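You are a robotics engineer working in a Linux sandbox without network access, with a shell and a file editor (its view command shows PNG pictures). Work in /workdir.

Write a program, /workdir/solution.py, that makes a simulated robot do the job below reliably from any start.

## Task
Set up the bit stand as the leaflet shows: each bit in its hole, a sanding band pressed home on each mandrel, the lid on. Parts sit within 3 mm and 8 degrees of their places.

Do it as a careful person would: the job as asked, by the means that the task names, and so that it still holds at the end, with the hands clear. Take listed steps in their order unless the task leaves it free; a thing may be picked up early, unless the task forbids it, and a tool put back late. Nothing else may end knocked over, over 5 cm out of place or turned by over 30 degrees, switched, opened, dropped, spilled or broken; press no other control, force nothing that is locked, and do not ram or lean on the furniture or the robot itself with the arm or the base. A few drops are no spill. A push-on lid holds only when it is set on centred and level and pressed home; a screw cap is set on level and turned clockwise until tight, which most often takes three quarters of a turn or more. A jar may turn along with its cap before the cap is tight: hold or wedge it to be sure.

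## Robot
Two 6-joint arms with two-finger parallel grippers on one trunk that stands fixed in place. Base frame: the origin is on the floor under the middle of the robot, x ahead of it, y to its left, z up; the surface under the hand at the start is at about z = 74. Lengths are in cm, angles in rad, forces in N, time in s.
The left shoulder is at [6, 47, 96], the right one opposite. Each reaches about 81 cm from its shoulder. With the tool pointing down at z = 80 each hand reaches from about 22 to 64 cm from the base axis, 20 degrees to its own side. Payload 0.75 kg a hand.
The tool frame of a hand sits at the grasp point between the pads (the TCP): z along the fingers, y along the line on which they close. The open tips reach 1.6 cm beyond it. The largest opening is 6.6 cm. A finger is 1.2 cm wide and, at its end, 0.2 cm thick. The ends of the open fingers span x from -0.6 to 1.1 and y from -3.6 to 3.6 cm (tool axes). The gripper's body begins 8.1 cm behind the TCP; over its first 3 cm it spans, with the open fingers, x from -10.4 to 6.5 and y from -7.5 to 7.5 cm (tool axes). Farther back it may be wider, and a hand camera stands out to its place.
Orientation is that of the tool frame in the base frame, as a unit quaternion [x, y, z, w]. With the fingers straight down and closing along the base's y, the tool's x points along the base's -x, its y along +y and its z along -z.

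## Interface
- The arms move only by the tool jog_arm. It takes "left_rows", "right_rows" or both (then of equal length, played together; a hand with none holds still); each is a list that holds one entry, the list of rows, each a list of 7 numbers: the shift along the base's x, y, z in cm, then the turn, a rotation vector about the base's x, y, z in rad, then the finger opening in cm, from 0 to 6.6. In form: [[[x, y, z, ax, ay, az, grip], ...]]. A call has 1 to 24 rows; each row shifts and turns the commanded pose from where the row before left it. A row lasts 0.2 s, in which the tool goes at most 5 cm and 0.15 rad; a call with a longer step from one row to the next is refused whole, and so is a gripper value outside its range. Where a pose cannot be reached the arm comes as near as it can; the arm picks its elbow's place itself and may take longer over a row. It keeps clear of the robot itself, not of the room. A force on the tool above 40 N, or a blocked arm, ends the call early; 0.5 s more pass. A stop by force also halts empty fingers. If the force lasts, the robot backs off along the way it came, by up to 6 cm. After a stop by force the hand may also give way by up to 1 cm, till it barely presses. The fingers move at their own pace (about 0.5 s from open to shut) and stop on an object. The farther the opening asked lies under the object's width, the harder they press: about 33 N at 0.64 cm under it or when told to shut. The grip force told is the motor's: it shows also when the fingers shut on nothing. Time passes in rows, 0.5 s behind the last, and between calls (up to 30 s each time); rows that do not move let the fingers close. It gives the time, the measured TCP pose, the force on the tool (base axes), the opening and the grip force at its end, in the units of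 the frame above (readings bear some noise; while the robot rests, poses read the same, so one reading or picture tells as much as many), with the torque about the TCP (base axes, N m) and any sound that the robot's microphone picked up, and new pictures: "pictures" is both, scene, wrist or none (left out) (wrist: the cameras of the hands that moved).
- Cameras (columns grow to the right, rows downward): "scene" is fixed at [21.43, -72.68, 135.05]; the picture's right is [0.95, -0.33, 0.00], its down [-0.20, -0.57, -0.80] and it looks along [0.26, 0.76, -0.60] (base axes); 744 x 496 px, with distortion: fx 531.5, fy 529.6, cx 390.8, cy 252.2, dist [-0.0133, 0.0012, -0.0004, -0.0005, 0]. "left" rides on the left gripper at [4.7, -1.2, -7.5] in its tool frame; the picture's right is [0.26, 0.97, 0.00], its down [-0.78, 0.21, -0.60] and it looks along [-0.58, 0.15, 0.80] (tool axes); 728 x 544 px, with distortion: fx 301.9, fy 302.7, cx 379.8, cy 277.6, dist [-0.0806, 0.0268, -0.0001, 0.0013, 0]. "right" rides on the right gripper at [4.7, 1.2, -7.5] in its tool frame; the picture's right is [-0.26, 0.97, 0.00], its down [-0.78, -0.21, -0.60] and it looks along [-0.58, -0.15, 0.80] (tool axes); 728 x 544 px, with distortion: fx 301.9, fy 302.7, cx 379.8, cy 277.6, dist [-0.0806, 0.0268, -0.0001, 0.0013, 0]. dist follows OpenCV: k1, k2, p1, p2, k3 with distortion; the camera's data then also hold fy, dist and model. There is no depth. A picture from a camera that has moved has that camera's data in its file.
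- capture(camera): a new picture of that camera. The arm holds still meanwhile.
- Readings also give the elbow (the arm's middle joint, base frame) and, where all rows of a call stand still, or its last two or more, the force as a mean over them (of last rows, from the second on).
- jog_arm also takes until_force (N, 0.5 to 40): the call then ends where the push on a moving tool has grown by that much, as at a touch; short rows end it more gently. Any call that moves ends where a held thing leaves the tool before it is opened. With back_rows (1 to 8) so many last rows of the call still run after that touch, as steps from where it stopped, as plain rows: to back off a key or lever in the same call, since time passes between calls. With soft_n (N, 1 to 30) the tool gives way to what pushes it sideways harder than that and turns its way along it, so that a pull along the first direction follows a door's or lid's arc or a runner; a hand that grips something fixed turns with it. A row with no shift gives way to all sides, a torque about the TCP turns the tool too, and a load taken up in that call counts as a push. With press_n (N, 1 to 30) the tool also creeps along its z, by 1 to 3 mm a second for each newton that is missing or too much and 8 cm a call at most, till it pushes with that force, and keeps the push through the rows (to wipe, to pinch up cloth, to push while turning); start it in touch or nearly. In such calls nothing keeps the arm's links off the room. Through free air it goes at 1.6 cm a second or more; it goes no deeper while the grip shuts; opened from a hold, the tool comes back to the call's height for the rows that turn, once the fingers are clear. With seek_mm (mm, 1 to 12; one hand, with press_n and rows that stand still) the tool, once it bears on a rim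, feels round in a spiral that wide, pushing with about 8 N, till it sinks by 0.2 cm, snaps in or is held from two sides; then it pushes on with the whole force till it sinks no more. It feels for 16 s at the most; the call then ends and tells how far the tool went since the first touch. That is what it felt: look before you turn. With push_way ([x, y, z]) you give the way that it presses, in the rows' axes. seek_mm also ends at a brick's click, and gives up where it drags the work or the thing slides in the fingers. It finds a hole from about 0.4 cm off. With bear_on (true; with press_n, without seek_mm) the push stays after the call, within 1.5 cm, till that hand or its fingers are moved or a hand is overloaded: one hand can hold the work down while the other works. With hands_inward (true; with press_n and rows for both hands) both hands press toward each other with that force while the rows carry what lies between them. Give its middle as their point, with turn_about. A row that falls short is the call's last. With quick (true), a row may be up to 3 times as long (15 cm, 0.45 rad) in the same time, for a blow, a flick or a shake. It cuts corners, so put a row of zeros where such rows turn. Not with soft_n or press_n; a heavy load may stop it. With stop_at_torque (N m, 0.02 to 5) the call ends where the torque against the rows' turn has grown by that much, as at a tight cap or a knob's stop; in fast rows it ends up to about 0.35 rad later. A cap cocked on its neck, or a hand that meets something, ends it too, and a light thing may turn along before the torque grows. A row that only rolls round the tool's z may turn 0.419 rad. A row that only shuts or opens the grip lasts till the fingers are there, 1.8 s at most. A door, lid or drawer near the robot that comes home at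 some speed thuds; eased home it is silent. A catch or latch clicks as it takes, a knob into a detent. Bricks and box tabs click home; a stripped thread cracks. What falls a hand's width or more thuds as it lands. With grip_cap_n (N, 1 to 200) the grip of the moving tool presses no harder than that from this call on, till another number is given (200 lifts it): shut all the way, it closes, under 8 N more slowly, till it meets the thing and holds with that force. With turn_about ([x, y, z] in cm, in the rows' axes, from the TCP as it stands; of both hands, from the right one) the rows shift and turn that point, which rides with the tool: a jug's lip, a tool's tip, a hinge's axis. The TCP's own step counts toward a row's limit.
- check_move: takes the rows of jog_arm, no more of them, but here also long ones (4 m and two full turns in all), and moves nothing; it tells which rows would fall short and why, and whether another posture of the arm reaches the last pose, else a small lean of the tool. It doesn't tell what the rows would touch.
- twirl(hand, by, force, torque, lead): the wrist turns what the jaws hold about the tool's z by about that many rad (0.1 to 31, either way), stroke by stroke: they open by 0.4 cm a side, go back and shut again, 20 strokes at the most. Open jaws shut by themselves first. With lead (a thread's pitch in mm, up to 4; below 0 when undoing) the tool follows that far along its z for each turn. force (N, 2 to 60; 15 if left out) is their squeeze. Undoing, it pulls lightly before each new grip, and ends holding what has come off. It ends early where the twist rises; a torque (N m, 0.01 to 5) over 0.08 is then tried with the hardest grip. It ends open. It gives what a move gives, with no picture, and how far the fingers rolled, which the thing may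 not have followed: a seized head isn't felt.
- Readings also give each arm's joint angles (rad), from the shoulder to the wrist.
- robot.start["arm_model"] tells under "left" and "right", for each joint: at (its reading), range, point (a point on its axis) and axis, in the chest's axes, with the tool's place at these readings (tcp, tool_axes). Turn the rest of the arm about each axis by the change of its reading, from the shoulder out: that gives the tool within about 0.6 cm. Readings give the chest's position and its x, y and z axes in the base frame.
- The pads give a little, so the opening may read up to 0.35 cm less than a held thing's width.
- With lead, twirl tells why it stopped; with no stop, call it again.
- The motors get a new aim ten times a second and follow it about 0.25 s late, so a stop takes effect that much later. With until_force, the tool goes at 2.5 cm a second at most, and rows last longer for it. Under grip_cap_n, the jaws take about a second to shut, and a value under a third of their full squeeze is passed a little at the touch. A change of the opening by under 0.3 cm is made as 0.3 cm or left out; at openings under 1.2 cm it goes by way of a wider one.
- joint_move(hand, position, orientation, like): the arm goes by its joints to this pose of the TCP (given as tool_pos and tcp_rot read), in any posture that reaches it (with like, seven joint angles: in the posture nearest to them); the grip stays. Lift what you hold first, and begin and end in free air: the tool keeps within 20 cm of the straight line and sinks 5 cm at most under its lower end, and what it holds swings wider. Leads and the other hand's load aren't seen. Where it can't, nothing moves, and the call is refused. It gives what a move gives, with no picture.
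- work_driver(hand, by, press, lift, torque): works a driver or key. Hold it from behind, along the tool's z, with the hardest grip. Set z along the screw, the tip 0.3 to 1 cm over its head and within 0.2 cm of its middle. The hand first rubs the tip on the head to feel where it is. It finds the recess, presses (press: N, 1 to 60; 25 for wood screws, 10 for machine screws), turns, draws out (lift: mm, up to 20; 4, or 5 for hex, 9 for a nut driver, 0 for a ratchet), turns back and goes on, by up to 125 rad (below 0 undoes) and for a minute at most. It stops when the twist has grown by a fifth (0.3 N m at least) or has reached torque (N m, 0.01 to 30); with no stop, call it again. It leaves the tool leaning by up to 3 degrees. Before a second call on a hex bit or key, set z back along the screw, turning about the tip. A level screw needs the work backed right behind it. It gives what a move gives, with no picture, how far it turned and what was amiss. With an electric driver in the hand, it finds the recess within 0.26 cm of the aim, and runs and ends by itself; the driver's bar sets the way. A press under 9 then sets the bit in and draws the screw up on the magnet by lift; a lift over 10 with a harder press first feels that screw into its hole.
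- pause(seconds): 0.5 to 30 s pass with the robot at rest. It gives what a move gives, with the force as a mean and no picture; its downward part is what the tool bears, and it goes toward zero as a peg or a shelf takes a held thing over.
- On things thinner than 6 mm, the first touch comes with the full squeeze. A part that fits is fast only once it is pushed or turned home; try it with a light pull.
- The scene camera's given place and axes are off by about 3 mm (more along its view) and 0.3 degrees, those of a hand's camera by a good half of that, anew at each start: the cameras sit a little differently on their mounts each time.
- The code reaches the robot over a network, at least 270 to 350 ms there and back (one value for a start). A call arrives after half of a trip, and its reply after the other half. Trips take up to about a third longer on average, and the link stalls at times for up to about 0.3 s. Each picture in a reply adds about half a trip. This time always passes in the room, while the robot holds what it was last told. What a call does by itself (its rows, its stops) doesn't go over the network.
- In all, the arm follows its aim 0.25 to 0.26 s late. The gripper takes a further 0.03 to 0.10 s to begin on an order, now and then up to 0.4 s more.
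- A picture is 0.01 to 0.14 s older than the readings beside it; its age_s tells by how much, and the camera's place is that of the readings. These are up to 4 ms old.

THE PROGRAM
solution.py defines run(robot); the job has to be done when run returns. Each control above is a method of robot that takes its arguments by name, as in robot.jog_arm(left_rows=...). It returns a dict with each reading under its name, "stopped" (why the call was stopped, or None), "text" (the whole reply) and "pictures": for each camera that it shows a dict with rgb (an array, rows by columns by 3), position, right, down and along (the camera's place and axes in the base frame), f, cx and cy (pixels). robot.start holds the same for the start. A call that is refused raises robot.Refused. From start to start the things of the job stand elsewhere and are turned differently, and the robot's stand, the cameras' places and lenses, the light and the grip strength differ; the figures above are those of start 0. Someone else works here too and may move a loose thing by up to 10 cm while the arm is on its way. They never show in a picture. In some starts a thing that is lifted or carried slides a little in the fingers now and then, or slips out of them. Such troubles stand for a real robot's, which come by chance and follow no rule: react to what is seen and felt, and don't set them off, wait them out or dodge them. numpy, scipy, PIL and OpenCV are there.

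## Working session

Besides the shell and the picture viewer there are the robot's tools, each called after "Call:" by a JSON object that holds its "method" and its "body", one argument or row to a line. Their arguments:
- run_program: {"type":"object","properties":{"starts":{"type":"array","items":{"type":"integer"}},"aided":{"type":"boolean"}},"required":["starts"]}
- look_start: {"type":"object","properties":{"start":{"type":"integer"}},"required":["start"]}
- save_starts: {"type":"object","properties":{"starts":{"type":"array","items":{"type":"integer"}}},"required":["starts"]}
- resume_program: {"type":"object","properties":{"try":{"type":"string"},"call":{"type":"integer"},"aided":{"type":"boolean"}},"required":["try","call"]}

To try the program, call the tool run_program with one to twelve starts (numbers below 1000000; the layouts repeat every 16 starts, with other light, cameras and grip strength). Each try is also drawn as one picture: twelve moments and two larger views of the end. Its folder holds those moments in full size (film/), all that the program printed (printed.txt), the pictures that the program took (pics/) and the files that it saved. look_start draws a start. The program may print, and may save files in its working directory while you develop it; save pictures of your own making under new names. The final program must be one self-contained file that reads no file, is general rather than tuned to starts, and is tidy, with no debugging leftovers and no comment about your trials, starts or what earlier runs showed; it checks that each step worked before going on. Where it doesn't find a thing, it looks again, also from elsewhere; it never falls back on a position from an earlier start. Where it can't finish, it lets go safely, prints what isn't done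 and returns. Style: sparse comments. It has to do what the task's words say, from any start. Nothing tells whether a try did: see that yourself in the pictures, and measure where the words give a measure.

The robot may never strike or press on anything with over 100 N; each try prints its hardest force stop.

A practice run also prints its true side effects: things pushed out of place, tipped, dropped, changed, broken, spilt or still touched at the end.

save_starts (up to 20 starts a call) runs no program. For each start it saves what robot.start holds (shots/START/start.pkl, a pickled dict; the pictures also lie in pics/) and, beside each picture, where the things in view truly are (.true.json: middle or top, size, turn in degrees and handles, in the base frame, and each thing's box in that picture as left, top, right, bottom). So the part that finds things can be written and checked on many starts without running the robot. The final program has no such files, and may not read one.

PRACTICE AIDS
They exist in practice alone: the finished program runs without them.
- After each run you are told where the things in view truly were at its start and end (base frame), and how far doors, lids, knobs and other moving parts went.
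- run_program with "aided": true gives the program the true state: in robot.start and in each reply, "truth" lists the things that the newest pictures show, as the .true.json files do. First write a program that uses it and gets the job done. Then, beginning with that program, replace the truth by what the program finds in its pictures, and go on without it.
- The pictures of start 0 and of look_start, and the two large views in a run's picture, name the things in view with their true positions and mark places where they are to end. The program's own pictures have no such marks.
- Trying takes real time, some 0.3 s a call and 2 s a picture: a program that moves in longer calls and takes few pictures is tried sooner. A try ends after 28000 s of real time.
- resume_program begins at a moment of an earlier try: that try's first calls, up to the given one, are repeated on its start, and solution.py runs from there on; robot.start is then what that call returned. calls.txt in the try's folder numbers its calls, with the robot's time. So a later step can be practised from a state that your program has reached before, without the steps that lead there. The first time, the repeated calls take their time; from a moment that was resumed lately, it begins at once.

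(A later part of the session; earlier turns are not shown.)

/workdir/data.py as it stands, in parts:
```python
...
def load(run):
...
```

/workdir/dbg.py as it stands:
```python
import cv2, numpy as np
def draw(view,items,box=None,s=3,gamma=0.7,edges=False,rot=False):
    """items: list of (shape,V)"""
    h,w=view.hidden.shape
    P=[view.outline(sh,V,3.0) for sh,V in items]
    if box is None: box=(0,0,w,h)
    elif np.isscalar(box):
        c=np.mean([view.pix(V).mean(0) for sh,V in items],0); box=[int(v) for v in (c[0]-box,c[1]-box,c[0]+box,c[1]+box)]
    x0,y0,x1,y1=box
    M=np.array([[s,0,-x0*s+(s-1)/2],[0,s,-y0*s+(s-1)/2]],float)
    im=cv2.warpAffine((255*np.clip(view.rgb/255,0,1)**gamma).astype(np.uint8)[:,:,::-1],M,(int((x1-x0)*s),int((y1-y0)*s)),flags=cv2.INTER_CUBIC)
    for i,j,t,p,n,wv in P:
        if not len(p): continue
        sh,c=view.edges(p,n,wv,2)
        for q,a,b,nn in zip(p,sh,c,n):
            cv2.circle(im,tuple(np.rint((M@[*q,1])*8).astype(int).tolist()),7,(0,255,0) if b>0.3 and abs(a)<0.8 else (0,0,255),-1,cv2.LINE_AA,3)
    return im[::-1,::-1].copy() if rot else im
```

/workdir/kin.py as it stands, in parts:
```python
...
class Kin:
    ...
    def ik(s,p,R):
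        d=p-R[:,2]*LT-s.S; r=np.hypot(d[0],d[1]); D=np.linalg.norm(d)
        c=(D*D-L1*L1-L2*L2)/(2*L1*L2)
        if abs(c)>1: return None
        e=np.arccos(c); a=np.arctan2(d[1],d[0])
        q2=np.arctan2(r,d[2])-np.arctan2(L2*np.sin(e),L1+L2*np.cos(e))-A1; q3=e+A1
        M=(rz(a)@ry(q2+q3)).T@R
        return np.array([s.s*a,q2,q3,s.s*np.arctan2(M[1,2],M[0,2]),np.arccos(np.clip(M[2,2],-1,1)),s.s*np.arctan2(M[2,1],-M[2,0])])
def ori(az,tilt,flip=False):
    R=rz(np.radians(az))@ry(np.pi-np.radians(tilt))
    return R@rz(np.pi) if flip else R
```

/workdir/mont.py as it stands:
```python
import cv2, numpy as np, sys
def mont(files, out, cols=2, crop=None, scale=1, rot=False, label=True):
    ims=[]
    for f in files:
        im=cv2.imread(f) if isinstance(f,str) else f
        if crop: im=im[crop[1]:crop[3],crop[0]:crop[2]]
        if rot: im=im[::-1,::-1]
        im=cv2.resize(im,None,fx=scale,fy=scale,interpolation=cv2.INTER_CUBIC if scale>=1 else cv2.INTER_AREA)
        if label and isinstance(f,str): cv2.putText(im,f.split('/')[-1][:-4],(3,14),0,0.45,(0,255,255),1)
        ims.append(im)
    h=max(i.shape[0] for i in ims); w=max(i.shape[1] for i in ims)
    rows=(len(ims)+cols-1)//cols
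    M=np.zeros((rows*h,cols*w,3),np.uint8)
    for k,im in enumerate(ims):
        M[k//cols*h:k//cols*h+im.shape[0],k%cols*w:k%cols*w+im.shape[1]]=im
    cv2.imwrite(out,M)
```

```bash
cd /workdir && d=$(ls -d runs/* | tail -1); cat $d/out.txt; ls $d
```

```text
 look left 0 score 0.53 n 273 [-12.45 -12.48   5.97] [-3.92  2.23  0.29]
 look left 0 score 0.48 n 338 [ 0.7   0.13 -0.53] [ 0.13 -0.38  0.13]
 look left 0 score 0.49 n 314 [-0.21 -1.43  1.02] [-0.09  0.28 -0.01]
 look left 0 score 0.59 n 442 [ 1.71 -0.36  1.01] [ 0.12 -0.21  0.04]
 look left 1 score 0.63 n 403 [ 0.64  8.41 -4.41] [ 0.53 -0.39  0.79]
left [-15.83   8.67  -4.7  -67.51  13.46   6.07] [50.11  2.19  0.15] [49.67 27.08 -1.55]
 look right 0 score 0.47 n 260 [-14.45  -5.14   7.06] [ 3.08  0.81 -3.75]
 look right 0 score 0.46 n 314 [-6.07  4.32  0.06] [ 1.3  -0.17  0.52]
 look right 0 score 0.42 n 302 [ 2.31 -1.04  0.17] [ 0.2  -0.04  0.25]
 look right 0 score 0.53 n 393 [0.29 1.75 0.8 ] [ 0.64 -0.25  0.19]
right [  3.39   3.02   2.63 -27.47  29.27 -35.06] [48.34  0.26  0.11] [49.01 25.2  -1.58]
===== mandrel
 look left 1 score 0.58 n 543 [-0.68  2.34 -3.28] [-0.06 -0.51 -0.05]
bit 0.2 [-0.01 -0.    1.  ]
   land [ -2.52   4.52 -17.6 ]
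   land [ 0.67  1.27 -0.7 ]
   land [1.68 0.09 0.73]
   land [ 0.97 -2.12  0.86]
   land [-0.01 -0.09 -0.76]
 look left 1 score 0.55 n 512 [0.53 0.44 0.7 ] [-1.02 -0.49 -0.78]
at grasp [ 0.62 -1.    1.44]
width 0.65 33.1 [-2.3  2.7  4. ]
in hand [ 1.98 -0.06  3.96] [-0.56 -0.01 -0.83]
 look left 1 score 0.62 n 559 [0.3  1.62 0.08] [-0.33 -0.48  0.14]
None
[([46.7, 24.4, 80.8], 3)]
 look left 0 score 0.38 n 240 [-0.   -1.22  1.22] [-0.56  0.16 -0.1 ]
 look right 0 score 0.38 n 211 [-0.59 -0.35 -0.45] [0.06 0.42 0.17]
hover score 0.56 in hand [2.25 0.11 3.77] [-0.64 -0.04 -0.77] axis [ 0.03 -0.1   0.99] tip off [ 0.21  3.31 18.62] 0.65 [1.8 1.1 2.6]
   land [ -0.21  -3.31 -15.62]
   land [-2.99 -2.8   0.22]
   land [-3.13 -4.5   1.13]
   land [-2.77 -4.71  2.26]
   land [-3.91 -4.32  0.49]
 look left 0 score 0.36 n 215 [ 0.05 -1.75  0.23] [-1.05 -0.15  0.02]
 look right 0 score 0.38 n 213 [-0.51  0.15 -0.58] [0.08 0.35 0.01]
low score 0.59 in hand [2.17 0.16 3.85] [-0.62 -0.05 -0.78] axis [ 0.02 -0.11  0.99] tip off [5.08 4.69 2.08] 0.65 [0.7 7.5 2. ]
None
 look left 0 score 0.36 n 219 [ 0.19 -1.12  0.2 ] [-0.92 -0.13 -0.09]
 look right 0 score 0.37 n 206 [-0.61 -0.07 -0.29] [-0.09  0.42  0.07]
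in score 0.56 in hand [2.25 0.14 3.76] [-0.65 -0.04 -0.76] axis [ 0.04 -0.11  0.99] tip off [ 6.38  0.62 -0.46] 0.65 [-0.5  9.1  9.1]
 look right 0 score 0.36 n 193 [-0.53  0.1  -1.25] [-0.11  0.16  0.17]
[('band mandrel', [42.5, 2.8, 77.1], 100)] [42.81  1.83 76.6 ]
===== mandrel
 look left 1 score 0.73 n 625 [-5.42  3.42 -1.36] [-0.12  0.64 -0.41]
bit 0.56 [-0.01 -0.05  1.  ]
   land [ -6.13   2.49 -15.2 ]
   land [-1.25  0.87 -1.02]
   land [-0.46 -0.9   0.47]
   land [ 0.32 -0.31 -2.22]
   land [ 1.44 -0.34  1.57]
 look left 1 score 0.73 n 600 [ 0.75  1.57 -0.76] [0.42 0.49 0.28]
at grasp [3.23 1.81 0.33]
width 0.49 14.2 [-1.1  1.7  3.7]
in hand [2.08 0.25 4.02] [-0.58 -0.06 -0.82]
 look left 1 score 0.72 n 613 [-0.83 -1.19  0.22] [0.17 0.39 1.12]
None
[([46.3, 27.7, 80.8], 1)]
 look left 0 score 0.40 n 294 [ 0.25 -0.44  1.13] [-0.45 -0.05 -0.07]
 look right 0 score 0.37 n 253 [-0.62 -0.54  0.45] [0.08 0.53 0.12]
hover score 0.70 in hand [ 2.02 -0.01  3.98] [-0.55 -0.   -0.83] axis [-0.02  0.02  1.  ] tip off [ 2.28 -0.71 18.51] 0.51 [ 0.9 -1.1  2.5]
   land [ -2.28   0.71 -15.51]
   land [-4.09  3.62 -8.5 ]
   land [ 0.45 -2.82  2.65]
   land [-0.39 -3.16  2.56]
   land [ 0.14 -3.97  2.86]
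 look left 0 score 0.38 n 265 [ 0.08 -1.78 -0.46] [-1.14 -0.92  0.37]
 look right 0 score 0.36 n 247 [-0.47  0.38 -0.6 ] [-0.03  0.41  0.12]
low score 0.59 in hand [ 1.89 -0.02  4.02] [-0.52 -0.   -0.85] axis [-0.04  0.04  1.  ] tip off [3.02 3.22 1.88] 0.51 [-1.7  6.   4.4]
None
 look left 0 score 0.39 n 289 [ 1.21 -0.98  0.73] [-1.14 -0.67  0.28]
 look right 0 score 0.36 n 242 [-0.71 -0.05 -0.38] [0.18 0.38 0.11]
in score 0.68 in hand [2.12 0.02 3.85] [-0.6  -0.01 -0.8 ] axis [ 0.   -0.02  1.  ] tip off [5.05 1.33 1.25] 0.51 [-2.5  5.  10.7]
 look right 0 score 0.35 n 233 [-0.79  0.55 -0.26] [0.02 0.32 0.1 ]
[] [46.32  2.25 76.6 ]
===== polisher
 look left 1 score 0.82 n 710 [-1.86  0.27 -2.17] [ 0.38 -0.36  0.76]
bit 0.56 [-0.01  0.02  1.  ]
   land [ -2.98   0.2  -16.76]
   land [-1.16  3.18 -0.69]
   land [ 0.62 -0.21 -0.99]
   land [ 1.14 -0.05  0.92]
   land [ 1.56 -0.73  1.33]
 look left 1 score 0.73 n 636 [-0.31 -1.32  0.87] [ 0.06 -0.02 -0.09]
at grasp [-0.84 -0.81 -5.17]
width 0.7 33.2 [-0.9  0.2  4.5]
in hand [ 2.35 -0.03  4.3 ] [-0.55  0.01 -0.83]
 look left 1 score 0.65 n 565 [ 0.99 -0.92  2.24] [0.3  0.11 0.28]
None
[([46.4, 21.2, 80.9], 3)]
 look left 0 score 0.65 n 363 [-0.33  1.35  1.7 ] [-0.17  0.82 -0.65]
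 look right 0 score 0.30 n 227 [ 0.62 -0.66  0.97] [0.52 0.16 0.19]
hover score 0.77 in hand [ 1.99 -0.02  4.19] [-0.51  0.01 -0.86] axis [-0.03  0.07  1.  ] tip off [ 4.01 -6.92 34.56] 0.69 [-2.8  1.1  9.8]
   land [ -4.01   6.92 -31.56]
   land [ -0.43  11.89 -19.68]
   land [-3.59 -3.56  5.3 ]
   land [-1.94 -5.12  5.21]
   land [-0.87 -5.92  4.74]
 look left 0 score 0.29 n 221 [-1.25  0.42  0.92] [-0.54  1.72 -1.93]
 look right 0 score 0.31 n 227 [-0.58  0.71  0.3 ] [0.31 0.32 0.22]
low score 0.78 in hand [ 2.62 -0.15  3.56] [-0.74  0.04 -0.67] axis [ 0.18 -0.14  0.97] tip off [-5.69 11.91 -0.15] 0.69 [-2.4  5.2  9.9]
None
 look left 0 score 0.87 n 83 [-0.73 -1.04 -0.61] [ 0.14  0.27 -0.26]
 look right 0 score 0.32 n 230 [-0.51  0.36  0.02] [0.33 0.27 0.14]
in score 0.33 in hand [ 2.83 -0.17  3.33] [-0.82  0.04 -0.56] axis [ 0.27 -0.2   0.94] tip off [-5.25  9.71 -0.37] 0.68 [-0.3  2.9 15.9]
 look right 0 score 0.29 n 213 [-0.75  0.36  0.24] [0.23 0.35 0.09]
[] [50.05 -0.68 76.6 ]
===== brush
 look left 1 score 0.52 n 283 [ 1.88  1.31 -1.53] [1.41 7.57 0.84]
bit 0.17 [ 0. -0.  1.]
   land [  8.92   0.85 -23.21]
   land [ 0.9  -0.28  0.91]
   land [ 1.68 -1.27  0.63]
   land [ 0.96 -0.97 -0.76]
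   land [ 0.86 -0.06  2.75]
 look left 1 score 0.21 n 152 [-3.02  0.87  0.68] [ 1.32  0.82 -0.69]
at grasp [0.26 1.36 1.73]
width 0.49 33.3 [-2.5  2.5  2.5]
in hand [2.62 0.24 4.21] [-0.61 -0.02 -0.79]
 look left 1 score 0.31 n 259 [ 3.45 -2.07 -2.64] [ 0.1   0.27 -0.04]
None
[([50.2, 28.2, 80.9], 3)]
 look left 0 score 1.00 n 7 [1.36 0.01 1.25] [-0.06 -0.13  0.04]
 look right 0 score 0.32 n 245 [ 0.59 -0.62  0.18] [0.34 0.32 0.22]
hover score 0.21 in hand [2.61 0.01 4.14] [-0.65  0.01 -0.76] axis [0.01 0.08 1.  ] tip off [  3.11 -12.12  38.67] 0.49 [-1.7  0.2 13.5]
   land [ -3.11  12.12 -35.67]
   land [  1.32  14.36 -24.17]
   land [ -0.81 -15.02  24.98]
   land [  3.26 -16.92  22.92]
   land [-6.49 -9.67  0.45]
 look left 0 score 0.66 n 46 [-0.14 -0.1   1.09] [-0.23  0.21 -0.18]
 look right 0 score 0.33 n 256 [-0.89  0.28  0.6 ] [0.2  0.36 0.33]
low score 0.19 in hand [ 2.16 -0.01  4.35] [-0.53  0.   -0.85] axis [-0.11  0.12  0.99] tip off [13.07  4.15  7.65] 0.0 [1.8 4.3 2.3]
None
 look left 0 score 0.71 n 57 [-0.42  0.12  0.05] [-0.29  0.15 -0.46]
 look right 0 score 0.32 n 252 [-0.76  0.35  0.22] [0.25 0.34 0.17]
in score 0.18 in hand [ 2.13 -0.01  4.21] [-0.55  0.   -0.83] axis [-0.08  0.11  0.99] tip off [13.5   2.86  2.1 ] 0.0 [0.  4.7 4.8]
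 look right 0 score 0.33 n 254 [-0.51  0.09  0.14] [0.19 0.33 0.19]
[('silicone polisher bit', [52.6, -1.4, 77.1], 96), ('nylon brush bit', [54.4, -0.7, 76.9], 85)] [53.5  -0.41 76.6 ]
===== flame
 look left 1 score 0.33 n 238 [-1.76 -4.51 -4.67] [4.07 0.05 3.82]
bit 0.04 [0.   0.01 1.  ]
   land [ -0.39  -6.63 -25.47]
   land [ 0.7  -2.68 -0.79]
   land [-1.19 -0.66 -0.91]
   land [-1.38 -0.09  0.04]
   land [-1.31  0.76 -1.3 ]
 look left 1 score 0.46 n 321 [ 2.24  6.04 -3.47] [-1.15  1.5  -2.18]
at grasp [ -0.38   3.47 -13.99]
width 0.0 25.6 [-2.7  2.3  2.2]
in hand [3.34 0.35 4.95] [-0.61 -0.01 -0.79]
 look left 1 score 0.58 n 405 [-0.75  1.29  0.28] [-0.33  0.27 -0.26]
None
[]
 look left 0 score 0.47 n 292 [ 1.62 -2.36  3.76] [-1.63 -0.37 -0.15]
 look right 0 score 0.30 n 141 [ 3.96  1.89 -2.41] [ 0.68 -0.66 -0.07]
hover score 0.03 in hand [3.3  0.01 5.1 ] [-0.57 -0.   -0.82] axis [-0.04  0.09  1.  ] tip off [ 2.14 -6.09 39.65] 0.0 [ 1.  -0.7  2.4]
   land [ -2.14   6.09 -36.65]
   land [ 2.16  0.47 -1.46]
   land [ 1.44 -1.05  1.37]
   land [ 0.38 -1.16  0.39]
   land [-0.52 -1.56  2.92]
 look left 0 score 0.37 n 308 [ 0.12 -2.38  0.31] [-0.23  0.03 -0.07]
 look right 0 score 0.31 n 149 [ 1.    1.22 -0.06] [-0.05 -0.14  0.22]
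low score 0.05 in hand [3.14 0.08 5.37] [-0.47 -0.02 -0.88] axis [-0.12  0.16  0.98] tip off [3.65 0.9  0.15] 0.0 [-1.   0.2  1.6]
None
 look left 0 score 0.35 n 300 [ 0.   -0.68 -0.15] [-0.19 -0.05 -0.1 ]
 look right 0 score 0.31 n 146 [ 3.28  2.52 -2.98] [ 0.5  -0.85 -0.06]
in score 0.06 in hand [ 3.01 -0.01  5.31] [-0.48  0.01 -0.88] axis [-0.1   0.18  0.98] tip off [ 4.17 -2.04 -5.03] 0.0 [ 1.3 -0.3  2.2]
 look right 0 score 0.33 n 155 [1.95 0.97 1.64] [ 0.58 -1.06  0.02]
[] [43.48 -1.7  76.6 ]
===== carbide
 look left 1 score 0.26 n 186 [-3.71  3.89  0.59] [-0.95  1.6  -1.58]
bit 0.08 [-0.01 -0.02  1.  ]
   land [ -0.71  -0.94 -43.52]
   land [-3.28  1.03  1.32]
   land [ 0.21 -0.19 -0.49]
 look left 1 score 0.15 n 117 [-0.11  0.93 -2.41] [0.59 0.04 0.29]
at grasp [ 1.02  0.66 -0.93]
width 0.29 32.1 [0.3 0.2 3.9]
in hand [2.33 0.23 4.11] [-0.61 -0.05 -0.79]
 look left 1 score 0.14 n 113 [ 0.64 -1.58 -2.8 ] [ 0.76 -0.25  0.69]
None
[([46.1, 31.9, 80.8], 4)]
 look left 0 score 0.24 n 161 [ 22.28  -3.16 -11.49] [-1.81 -2.16  0.09]
 look right 0 score 0.31 n 191 [-0.66 -0.42 -0.31] [-0.34  0.34  0.11]
hover score 0.25 in hand [ 2.56 -0.03  4.02] [-0.6  -0.01 -0.8 ] axis [-0.07  0.05  1.  ] tip off [14.57 11.62 45.22] 0.26 [1.3 0.1 2.8]
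   land [-14.57 -11.62 -42.22]
   land [-8.44 -6.36 -2.72]
   land [-8.36 -7.1  -1.61]
   land [-8.72 -6.52 -1.24]
   land [ -5.78 -10.16   0.84]
 look left 0 score 0.15 n 139 [-3.63 -3.95 -5.8 ] [-1.43 -2.56 -0.81]
 look right 0 score 0.27 n 165 [-0.23  0.37 -0.93] [-0.04  0.02  0.26]
low score 0.10 in hand [ 2.65 -0.22  3.99] [-0.59  0.04 -0.8 ] axis [-0.04  0.08  0.99] tip off [5.16 7.77 4.83] 0.0 [-2.3  5.4  1.7]
None
 look left 0 score 0.18 n 152 [13.77 -1.3  -3.61] [-0.76 -2.96 -0.5 ]
 look right 0 score 0.27 n 163 [-0.11  0.69 -0.94] [0.16 0.05 0.22]
in score 0.10 in hand [ 2.66 -0.29  3.98] [-0.59  0.05 -0.81] axis [-0.03  0.11  0.99] tip off [ 5.45  4.97 -2.1 ] 0.0 [0.7 3.3 3.3]
 look right 0 score 0.27 n 159 [ 2.09  1.51 -3.42] [-0.09 -0.81 -0.17]
[] [46.86 -1.41 76.6 ]
calls.txt
d001_mandrelhover.png
d002_mandrellow.png
d003_mandrelin.png
d004_done.png
d005_mandrelhover.png
d006_mandrellow.png
d007_mandrelin.png
d008_done.png
d009_polisherhover.png
d010_polisherlow.png
d011_polisherin.png
d012_done.png
d013_brushhover.png
d014_brushlow.png
d015_brushin.png
d016_done.png
d017_flamehover.png
d018_flamelow.png
d019_flamein.png
d020_done.png
d021_carbidehover.png
d022_carbidelow.png
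d023_carbidein.png
d024_done.png
film
film.png
log.pkl
out.txt
pics
printed.txt
solution.py
```

```bash
cd /workdir && python - <<'E'
import pickle,numpy as np
log=pickle.load(open('runs/015_start14/log.pkl','rb'))
seen=set()
for i,(n,kw,r,t) in enumerate(log[1:110]):
    ex=[l for l in r['text'].split('\n') if not l.startswith(('time_s','left','right','chest'))]
    if ex and ex[0][:30] not in seen or 38<i<52: print(i,r['left_tool_pos'],r['right_tool_pos'],r['left_contact_force'],r['right_contact_force'],ex); 
    if ex: seen.add(ex[0][:30])
from mont import mont
import glob
mont(sorted(glob.glob('runs/015_start14/d0*'))[:8],'v/a.png',2)
E
```

```text
39 [43.67, 2.46, 83.38] [39.21, -2.99, 85.75] [2.3, -0.1, 1.6] [-1.7, -3.1, 1.9] []
40 [43.66, 2.47, 83.35] [39.22, -2.98, 85.76] [1.8, 1.1, 2.6] [-2.9, -2.9, 0.9] []
41 [43.61, 2.46, 83.31] [39.23, -2.96, 85.77] [0.8, -0.5, 2.0] [-2.4, -2.7, 0.7] []
42 [43.97, 2.45, 81.76] [39.26, -2.98, 85.72] [0.3, 1.3, 3.5] [-2.8, -4.1, -0.7] []
43 [43.96, 2.58, 81.66] [39.24, -2.95, 85.71] [1.8, 2.7, 2.0] [-2.1, -4.0, 0.9] []
44 [43.93, 2.59, 81.54] [39.29, -3.0, 85.68] [-1.4, 6.2, 4.0] [-2.2, -5.2, -0.2] []
45 [44.01, 2.51, 81.71] [39.32, -3.05, 85.64] [1.8, 7.3, 1.8] [-1.9, -4.7, -0.1] []
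46 [43.99, 2.52, 81.68] [39.34, -3.1, 85.61] [1.9, 7.9, 1.0] [-3.2, -5.0, 0.4] []
47 [43.99, 2.51, 81.67] [39.35, -3.11, 85.57] [0.7, 7.5, 2.0] [-1.4, -3.6, 1.2] []
48 [43.99, 2.5, 81.66] [39.35, -3.12, 85.56] [1.5, 7.1, 1.6] [-1.7, -4.4, 0.9] []
49 [44.21, 2.17, 81.38] [39.53, -3.37, 85.47] [-1.4, 11.5, 10.3] [-1.6, -6.1, -0.7] []
50 [44.23, 2.14, 81.38] [39.52, -3.38, 85.45] [-0.5, 9.1, 9.1] [-2.6, -5.8, -0.4] []
51 [44.24, 2.13, 81.37] [39.51, -3.38, 85.43] [-0.3, 7.5, 10.0] [-2.5, -5.3, -0.5] []
```

View /workdir/v/a.png

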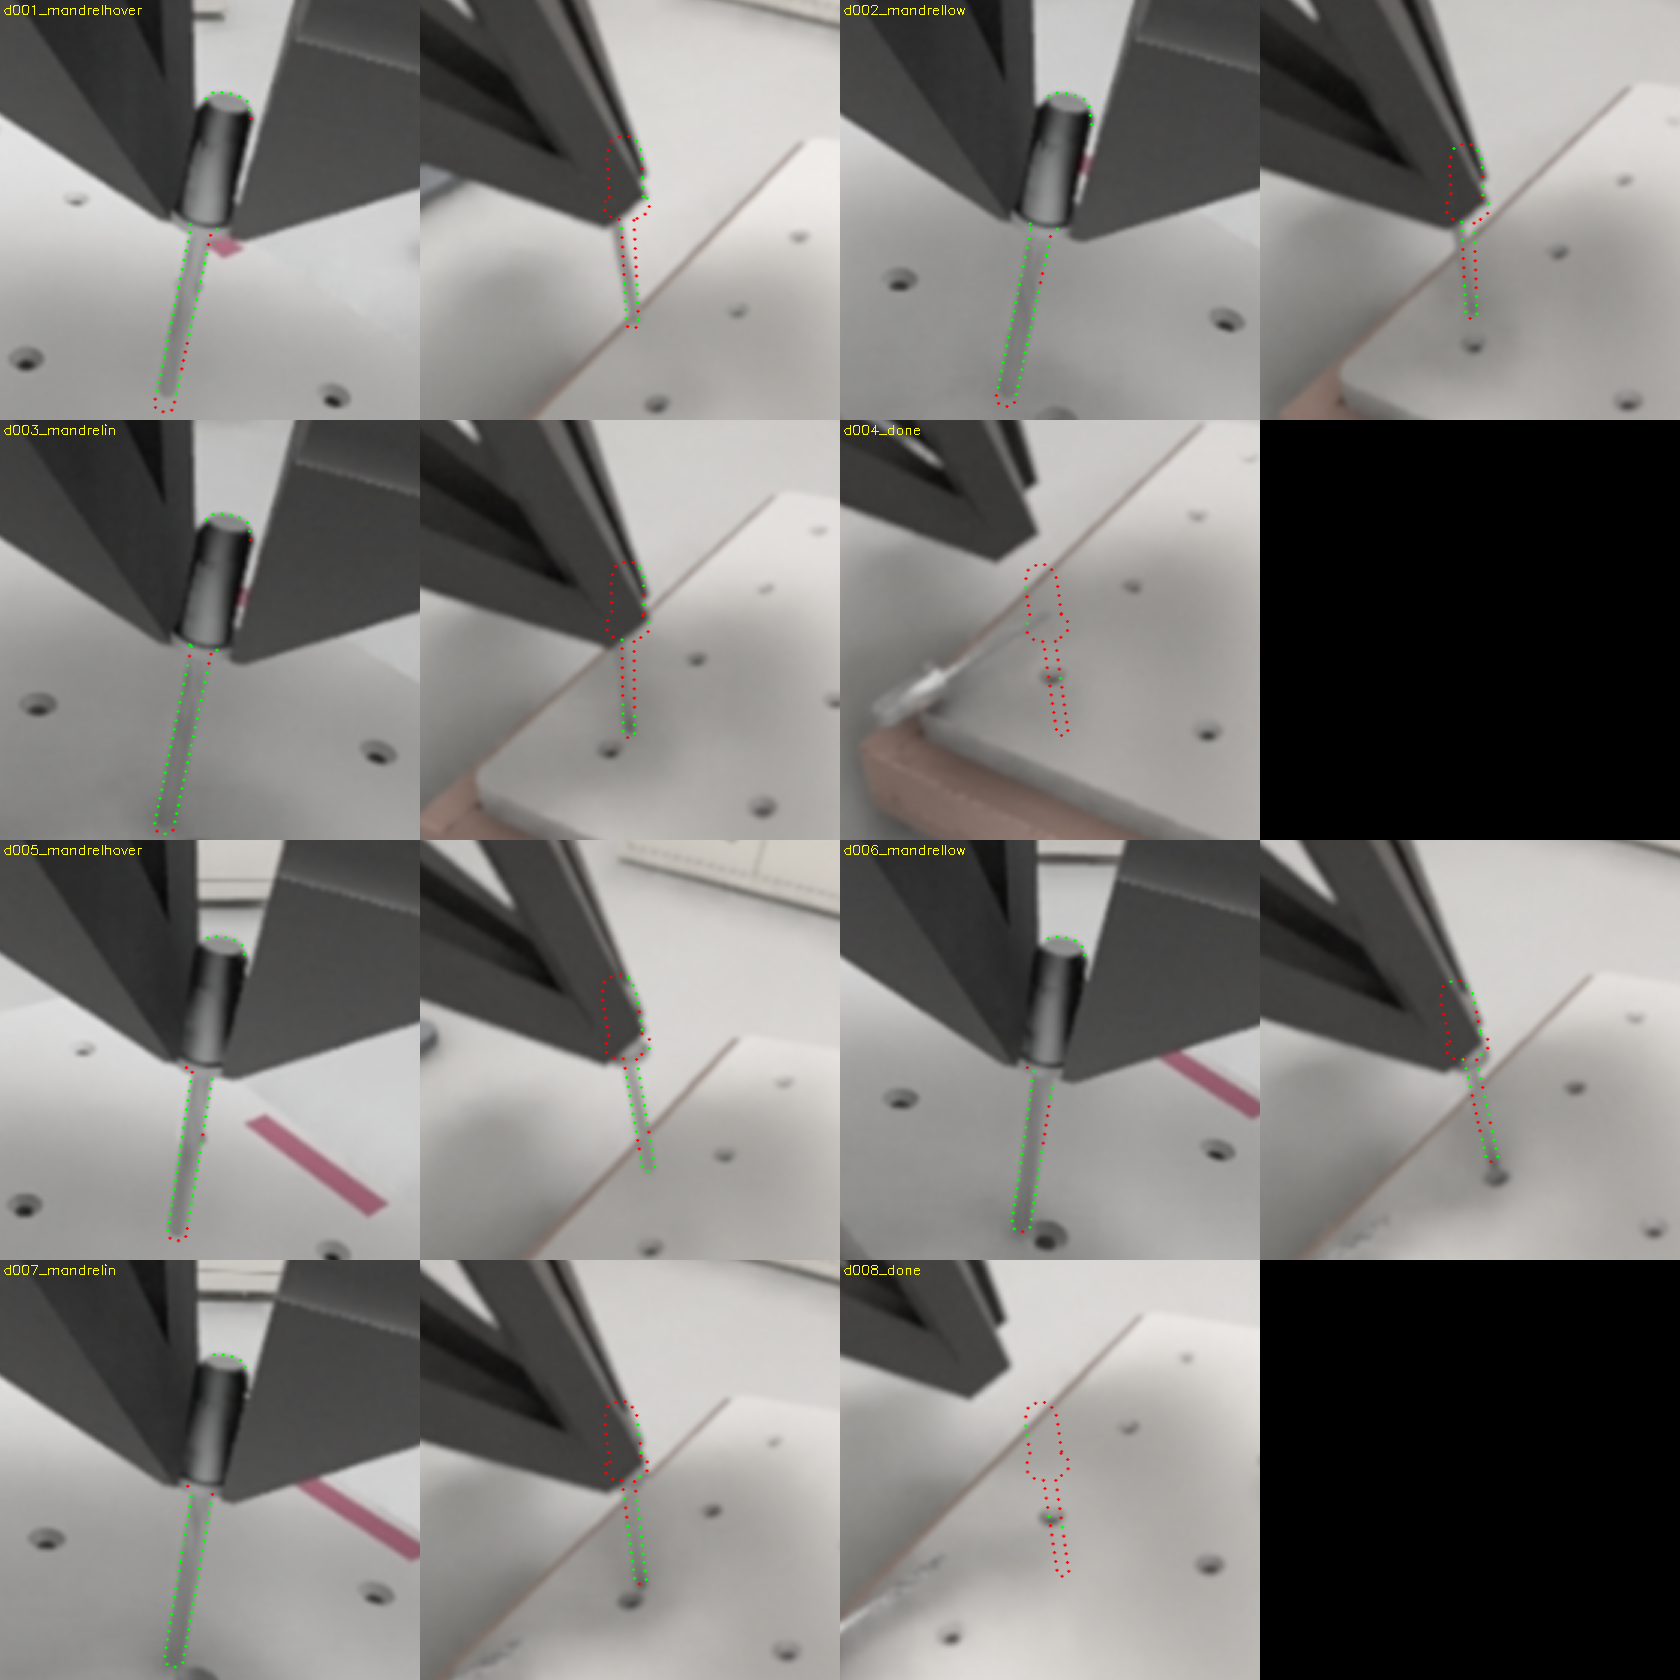

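```bash
cd /workdir && head -30 runs/010_start13/out.txt | cut -c1-80; python - <<'E'
import pickle,numpy as np
from kin import *
np.set_printoptions(precision=1,suppress=True,linewidth=200)
log=pickle.load(open('runs/015_start14/log.pkl','rb'))
k=Kin('left'); p=np.array(log[0][2]['left_tool_pos']); R=ori(0,0)
for i,(n,kw,r,t) in enumerate(log[1:80]):
    if 'left_rows' not in kw: continue
    rows=np.array(kw['left_rows'][0])
    for w in rows: p=p+w[:3]; R=Rot.from_rotvec(w[3:6]).as_matrix()@R
    qc=k.ik(p,R); q=np.delete(r['left_joint angles'],2)
    if 20<i<42 or 55<i<72: print(i,len(rows),rows[:,:3].sum(0),'qc',qc*1000,'q-qc',(q-qc)*1000,r['left_contact_force'])
E
```

```text
4   0.0 |    0.8    4.3   -1.0    5.1   13.4  -15.9 |   14.1    8.0  -13.3 | 0.4
4   0.0 |    0.6    4.3   -1.9   -3.1   23.3   -5.0 |   22.0   13.3   -8.2 | 0.4
4   0.0 |    0.6    4.4   -1.8    1.0   18.2  -10.3 |   17.8   10.4  -10.5 | 0.4
4   0.0 |    0.2    4.4    3.2    1.6   19.8   -9.3 |   22.0   15.8   -9.1 | 0.4
4   1.5 |    2.1    4.9   -1.2   -7.9   25.5    2.0 |   25.3   15.5   -5.8 | 0.4
4   3.0 |    1.4    5.4   -2.3    2.9   14.9  -10.3 |   14.5    9.8  -10.1 | 0.4
4   4.5 |    1.2    6.0   -0.4   -1.8   20.6   -6.6 |   22.2   13.8   -9.3 | 0.4
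4   6.0 |    1.1    5.1    1.8   -0.5    8.5   -8.6 |   14.2    6.2   -9.4 | 0.4
4   7.5 |    1.0    5.5    1.5    0.9   17.4   -8.7 |   19.9   13.4   -9.5 | 0.4
4   9.0 |    1.0    5.4    1.7   -1.6   16.1  -12.0 |   21.6    9.6  -13.3 | 0.4
4  10.5 |    1.2    5.4    2.8   -0.6   16.5  -11.4 |   22.0   11.5  -12.6 | 0.4
4  12.0 |    1.1    5.4    3.0   -7.6   15.2   -1.6 |   22.3   10.1   -6.9 | 0.4
4  13.5 |    1.0    5.0    1.4    0.8   18.3  -11.8 |   21.1   12.3  -12.3 | 0.4
4  15.0 |    1.1    6.3   -0.1   -9.0   16.9    0.0 |   22.2    9.6   -6.2 | 0.4
4  16.5 |   -0.1    5.4    0.5    1.8   18.5   -9.2 |   19.5   14.0   -8.6 | 0.4
4  18.0 |    0.6    6.2    0.1   -8.1   16.1    0.0 |   21.3    9.8   -5.3 | 0.4
4  19.5 |    0.6    4.8    3.4    2.7    8.1   -5.2 |   12.0   10.6   -4.6 | 0.4
4  21.0 |    0.3    4.5    3.6    4.5   16.4  -16.0 |   19.9   13.0  -13.5 | 0.4
4  22.5 |    0.7    5.0    2.3    0.6   18.6   -9.0 |   21.2   14.2   -9.8 | 0.4
4  24.0 |    1.5    5.9    0.2   -2.6   17.7   -5.4 |   20.5   12.1   -8.7 | 0.4
4  25.5 |    1.4    6.4   -5.1   -6.2   17.1   -1.9 |   17.6    7.5   -7.1 | 0.4
4  27.0 |    1.6    6.5   -5.0  -12.7   15.1    4.3 |   18.4    4.5   -4.5 | 0.4
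4  28.5 |    1.6    6.6   -2.8   -5.6   10.6   -4.8 |   15.3    3.9   -9.0 | 0.4
4  30.0 |    1.6    6.7   -2.8   -4.0   17.7   -2.9 |   19.0   10.8   -7.3 | 0.4
4  31.5 |    1.8    6.7   -2.6   -6.1   16.7    2.0 |   18.2   10.9   -4.1 | 0.4
4  33.0 |    2.0    6.9   -2.2   -6.0   11.1    0.2 |   15.0    6.7   -5.3 | 0.4
4  34.5 |    1.9    6.9   -1.8   -2.7   15.2   -2.9 |   17.2   10.7   -6.8 | 0.4
4  36.0 |   -0.3    7.1   -2.0   -4.2   13.5   -4.4 |   17.4    8.0   -6.4 | 0.4
5   2.0 |   -0.1    7.4   -5.2   -4.5   21.8   -4.6 |   21.4   11.5   -7.7 | 0.4
5   4.0 |    0.2    7.5   -5.7   -6.3   19.9    1.5 |   19.1   11.1   -3.2 | 0.4
24 13 [ 19.9  -3.9 -14. ] qc [ 496.2  271.7 2078.    67.1  158.2  -15.3] q-qc [ 2.8 -7.7 -8.   4.9 26.8 -3.7] [0.7, -1.3, 1.3]
25 3 [ 0.1  0.1 -3.5] qc [ 496.2  360.5 2095.    67.1   52.3  -15.3] q-qc [  0.8 -11.5  -2.   54.9  20.7 -54.7] [0.4, 0.6, 2.9]
26 1 [0. 0. 0.] qc [ 496.2  360.5 2095.    67.1   52.3  -15.3] q-qc [  0.8 -11.5  -2.   49.9  20.7 -50.7] [-0.4, 0.7, 2.2]
27 11 [-0.3  0.5 -1.8] qc [  488.2   399.7  2116.5  2360.6    11.7 -2315.3] q-qc [    3.8   -12.7    -2.5 -2013.6     7.3  2010.3] [1.0, 0.2, 2.2]
28 8 [ 0.1  0.1 -0.1] qc [  484.    401.6  2116.5  2339.3    14.9 -2297.4] q-qc [   10.    -14.6    -1.5 -2107.3     6.1  2109.4] [-0.6, 0.2, 2.4]
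29 7 [0.1 0.  0.1] qc [  482.    401.9  2111.8  2029.4    13.2 -1989. ] q-qc [    5.    -14.9     2.2 -1795.4    14.8  1797. ] [-1.6, 0.9, 1.8]
30 7 [ 0.1 -0.2  0.1] qc [  485.3   402.5  2105.7  1614.7     9.9 -1571.7] q-qc [    6.7   -15.5     6.3 -1483.7    14.1  1484.7] [-1.4, 0.6, 3.0]
31 1 [0. 0. 0.] qc [  485.3   402.5  2105.7  1614.7     9.9 -1571.7] q-qc [    6.7   -15.5     6.3 -1480.7    13.1  1482.7] [-1.0, 0.6, 2.6]
32 4 [ 0.   0.  -1.6] qc [  485.3   447.1  2106.3  2927.     46.6 -2884.2] q-qc [    4.7   -12.1     7.7 -2852.    -67.6  2856.2] [-1.8, 1.6, 1.3]
33 3 [0. 0. 0.] qc [  485.3   447.1  2106.3  2927.     46.6 -2884.2] q-qc [    3.7   -12.1     5.7 -2871.    -69.6  2877.2] [-2.8, 1.6, 3.4]
34 3 [0. 0. 0.] qc [  485.3   447.1  2106.3  2927.     46.6 -2884.2] q-qc [    3.7   -12.1     5.7 -2862.    -69.6  2872.2] [-2.3, 2.7, 4.0]
35 1 [0. 0. 0.] qc [  485.3   447.1  2106.3  2927.     46.6 -2884.2] q-qc [    3.7   -12.1     5.7 -2862.    -67.6  2872.2] [-3.6, 2.5, 4.0]
36 10 [0. 0. 5.] qc [ 485.3  310.6 2094.6   96.6  103.1  -53.1] q-qc [  1.7  14.4   5.4 -51.6  22.9  58.1] [0.5, -0.5, -5.1]
38 10 [ -3.7 -22.8   3.2] qc [ 862.9  545.4 1541.9   67.8  427.2  -15.4] q-qc [  1.1  -2.4   3.1 -16.8  17.8  25.4] [-4.3, 6.0, -1.0]
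39 3 [ 0.1  0.1 -4.5] qc [ 862.9  627.5 1568.6   67.8  318.3  -15.4] q-qc [-0.9 -7.5 -4.6 -9.8 25.7 17.4] [2.3, -0.1, 1.6]
40 1 [0. 0. 0.] qc [ 862.9  627.5 1568.6   67.8  318.3  -15.4] q-qc [-0.9 -7.5 -4.6 -9.8 25.7 17.4] [1.8, 1.1, 2.6]
56 12 [ 4.6 27.8 -2.6] qc [ 421.2  228.2 2151.8   67.9  122.3  -12.9] q-qc [ -2.2  14.8  -8.8   5.1  27.7 -13.1] [4.8, -2.8, -3.2]
57 3 [ 0.1  0.1 -3.5] qc [ 421.2  323.8 2169.5   67.9    9.   -12.9] q-qc [  0.8 -11.8  -3.5  28.1  28.  -29.1] [0.8, -0.9, 2.8]
58 1 [0. 0. 0.] qc [ 421.2  323.8 2169.5   67.9    9.   -12.9] q-qc [ -0.2 -11.8  -3.5  25.1  28.  -25.1] [1.3, 0.6, 2.6]
59 11 [-0.6  0.2 -1.5] qc [  422.    354.4  2198.9  3138.2    51.  -3082.6] q-qc [    0.    -12.4    -8.9 -3232.2   -68.   3229.6] [0.5, -0.4, 2.4]
60 8 [-0.1  0.1 -0.1] qc [  421.1   354.5  2204.9  3129.6    57.1 -3074.7] q-qc [   -2.1   -10.5    -8.9 -3178.6   -80.1  3173.7] [-0.2, 0.5, 2.3]
61 7 [-0.  -0.1  0. ] qc [  423.6   353.   2205.  -3127.1    55.7 -3099.1] q-qc [  -1.6  -18.    -6.  3111.1  -76.7 3171.1] [1.2, 0.4, 2.4]
62 8 [ 0.  -0.  -0.2] qc [  424.    360.3  2203.9 -3124.9    62.  -3101. ] q-qc [  -2.   -16.3   -4.9 3108.9  -86.  3173. ] [-0.8, 0.2, 1.7]
63 7 [ 0.1 -0.   0.2] qc [  423.3   357.9  2199.2 -3130.2    54.8 -3096.3] q-qc [  -1.3  -17.9   -0.2 3095.2  -71.8 3187.3] [-1.1, 0.4, 2.7]
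64 1 [0. 0. 0.] qc [  423.3   357.9  2199.2 -3130.2    54.8 -3096.3] q-qc [  -1.3  -17.9   -0.2 3100.2  -71.8 3182.3] [-0.8, 1.1, 2.5]
65 4 [ 0.   0.  -1.6] qc [  423.3   405.4  2199.6 -3135.5   102.7 -3091. ] q-qc [   0.7  -16.4   -2.6 3132.5 -167.7 3152. ] [-1.4, 0.9, 2.8]
66 3 [0. 0. 0.] qc [  423.3   405.4  2199.6 -3135.5   102.7 -3091. ] q-qc [  -4.3  -12.4   -2.6 3137.5 -175.7 3147. ] [-1.6, 2.3, 2.3]
67 3 [0. 0. 0.] qc [  423.3   405.4  2199.6 -3135.5   102.7 -3091. ] q-qc [  -4.3  -12.4   -2.6 3137.5 -175.7 3147. ] [-1.1, 1.7, 3.7]
68 1 [0. 0. 0.] qc [  423.3   405.4  2199.6 -3135.5   102.7 -3091. ] q-qc [  -4.3  -12.4   -2.6 3137.5 -175.7 3147. ] [-1.6, 2.8, 3.9]
69 10 [0. 0. 5.] qc [ 423.3  258.6 2188.   -11.2   55.6   67.8] q-qc [  -4.3   13.4    1.   114.2   24.4 -116.8] [-0.6, -0.3, -4.3]
71 11 [  0.3 -26.    3.3] qc [ 816.1  591.8 1464.9   67.7  434.1  -10.8] q-qc [-3.1  1.2  5.1 -1.7 15.9 -1.2] [-4.5, 4.6, 1.0]
```

```bash
cd /workdir && ls && wc -l src/*.py exp1.py dev.py dbg.py data.py
```

```text
__pycache__
build.py
core.py
data.py
dbg.py
dev.py
exp1.py
geo.py
kin.py
mont.py
pics
pnp.pkl
runs
shots
solution.py
src
start0
t1.py
t10.py
t11.py
t12.py
t13.py
t14.py
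t15.py
t16.py
t2.py
t3.py
t4.py
t5.py
t6.py
t7.py
t8.py
t9.py
v
vis.py
zoom.py
   77 src/a_geometry.py
   80 src/b_shapes.py
  148 src/c_view.py
  151 src/d_arm.py
   93 src/e_world.py
   77 exp1.py
   30 dev.py
   17 dbg.py
   40 data.py
  713 total
```

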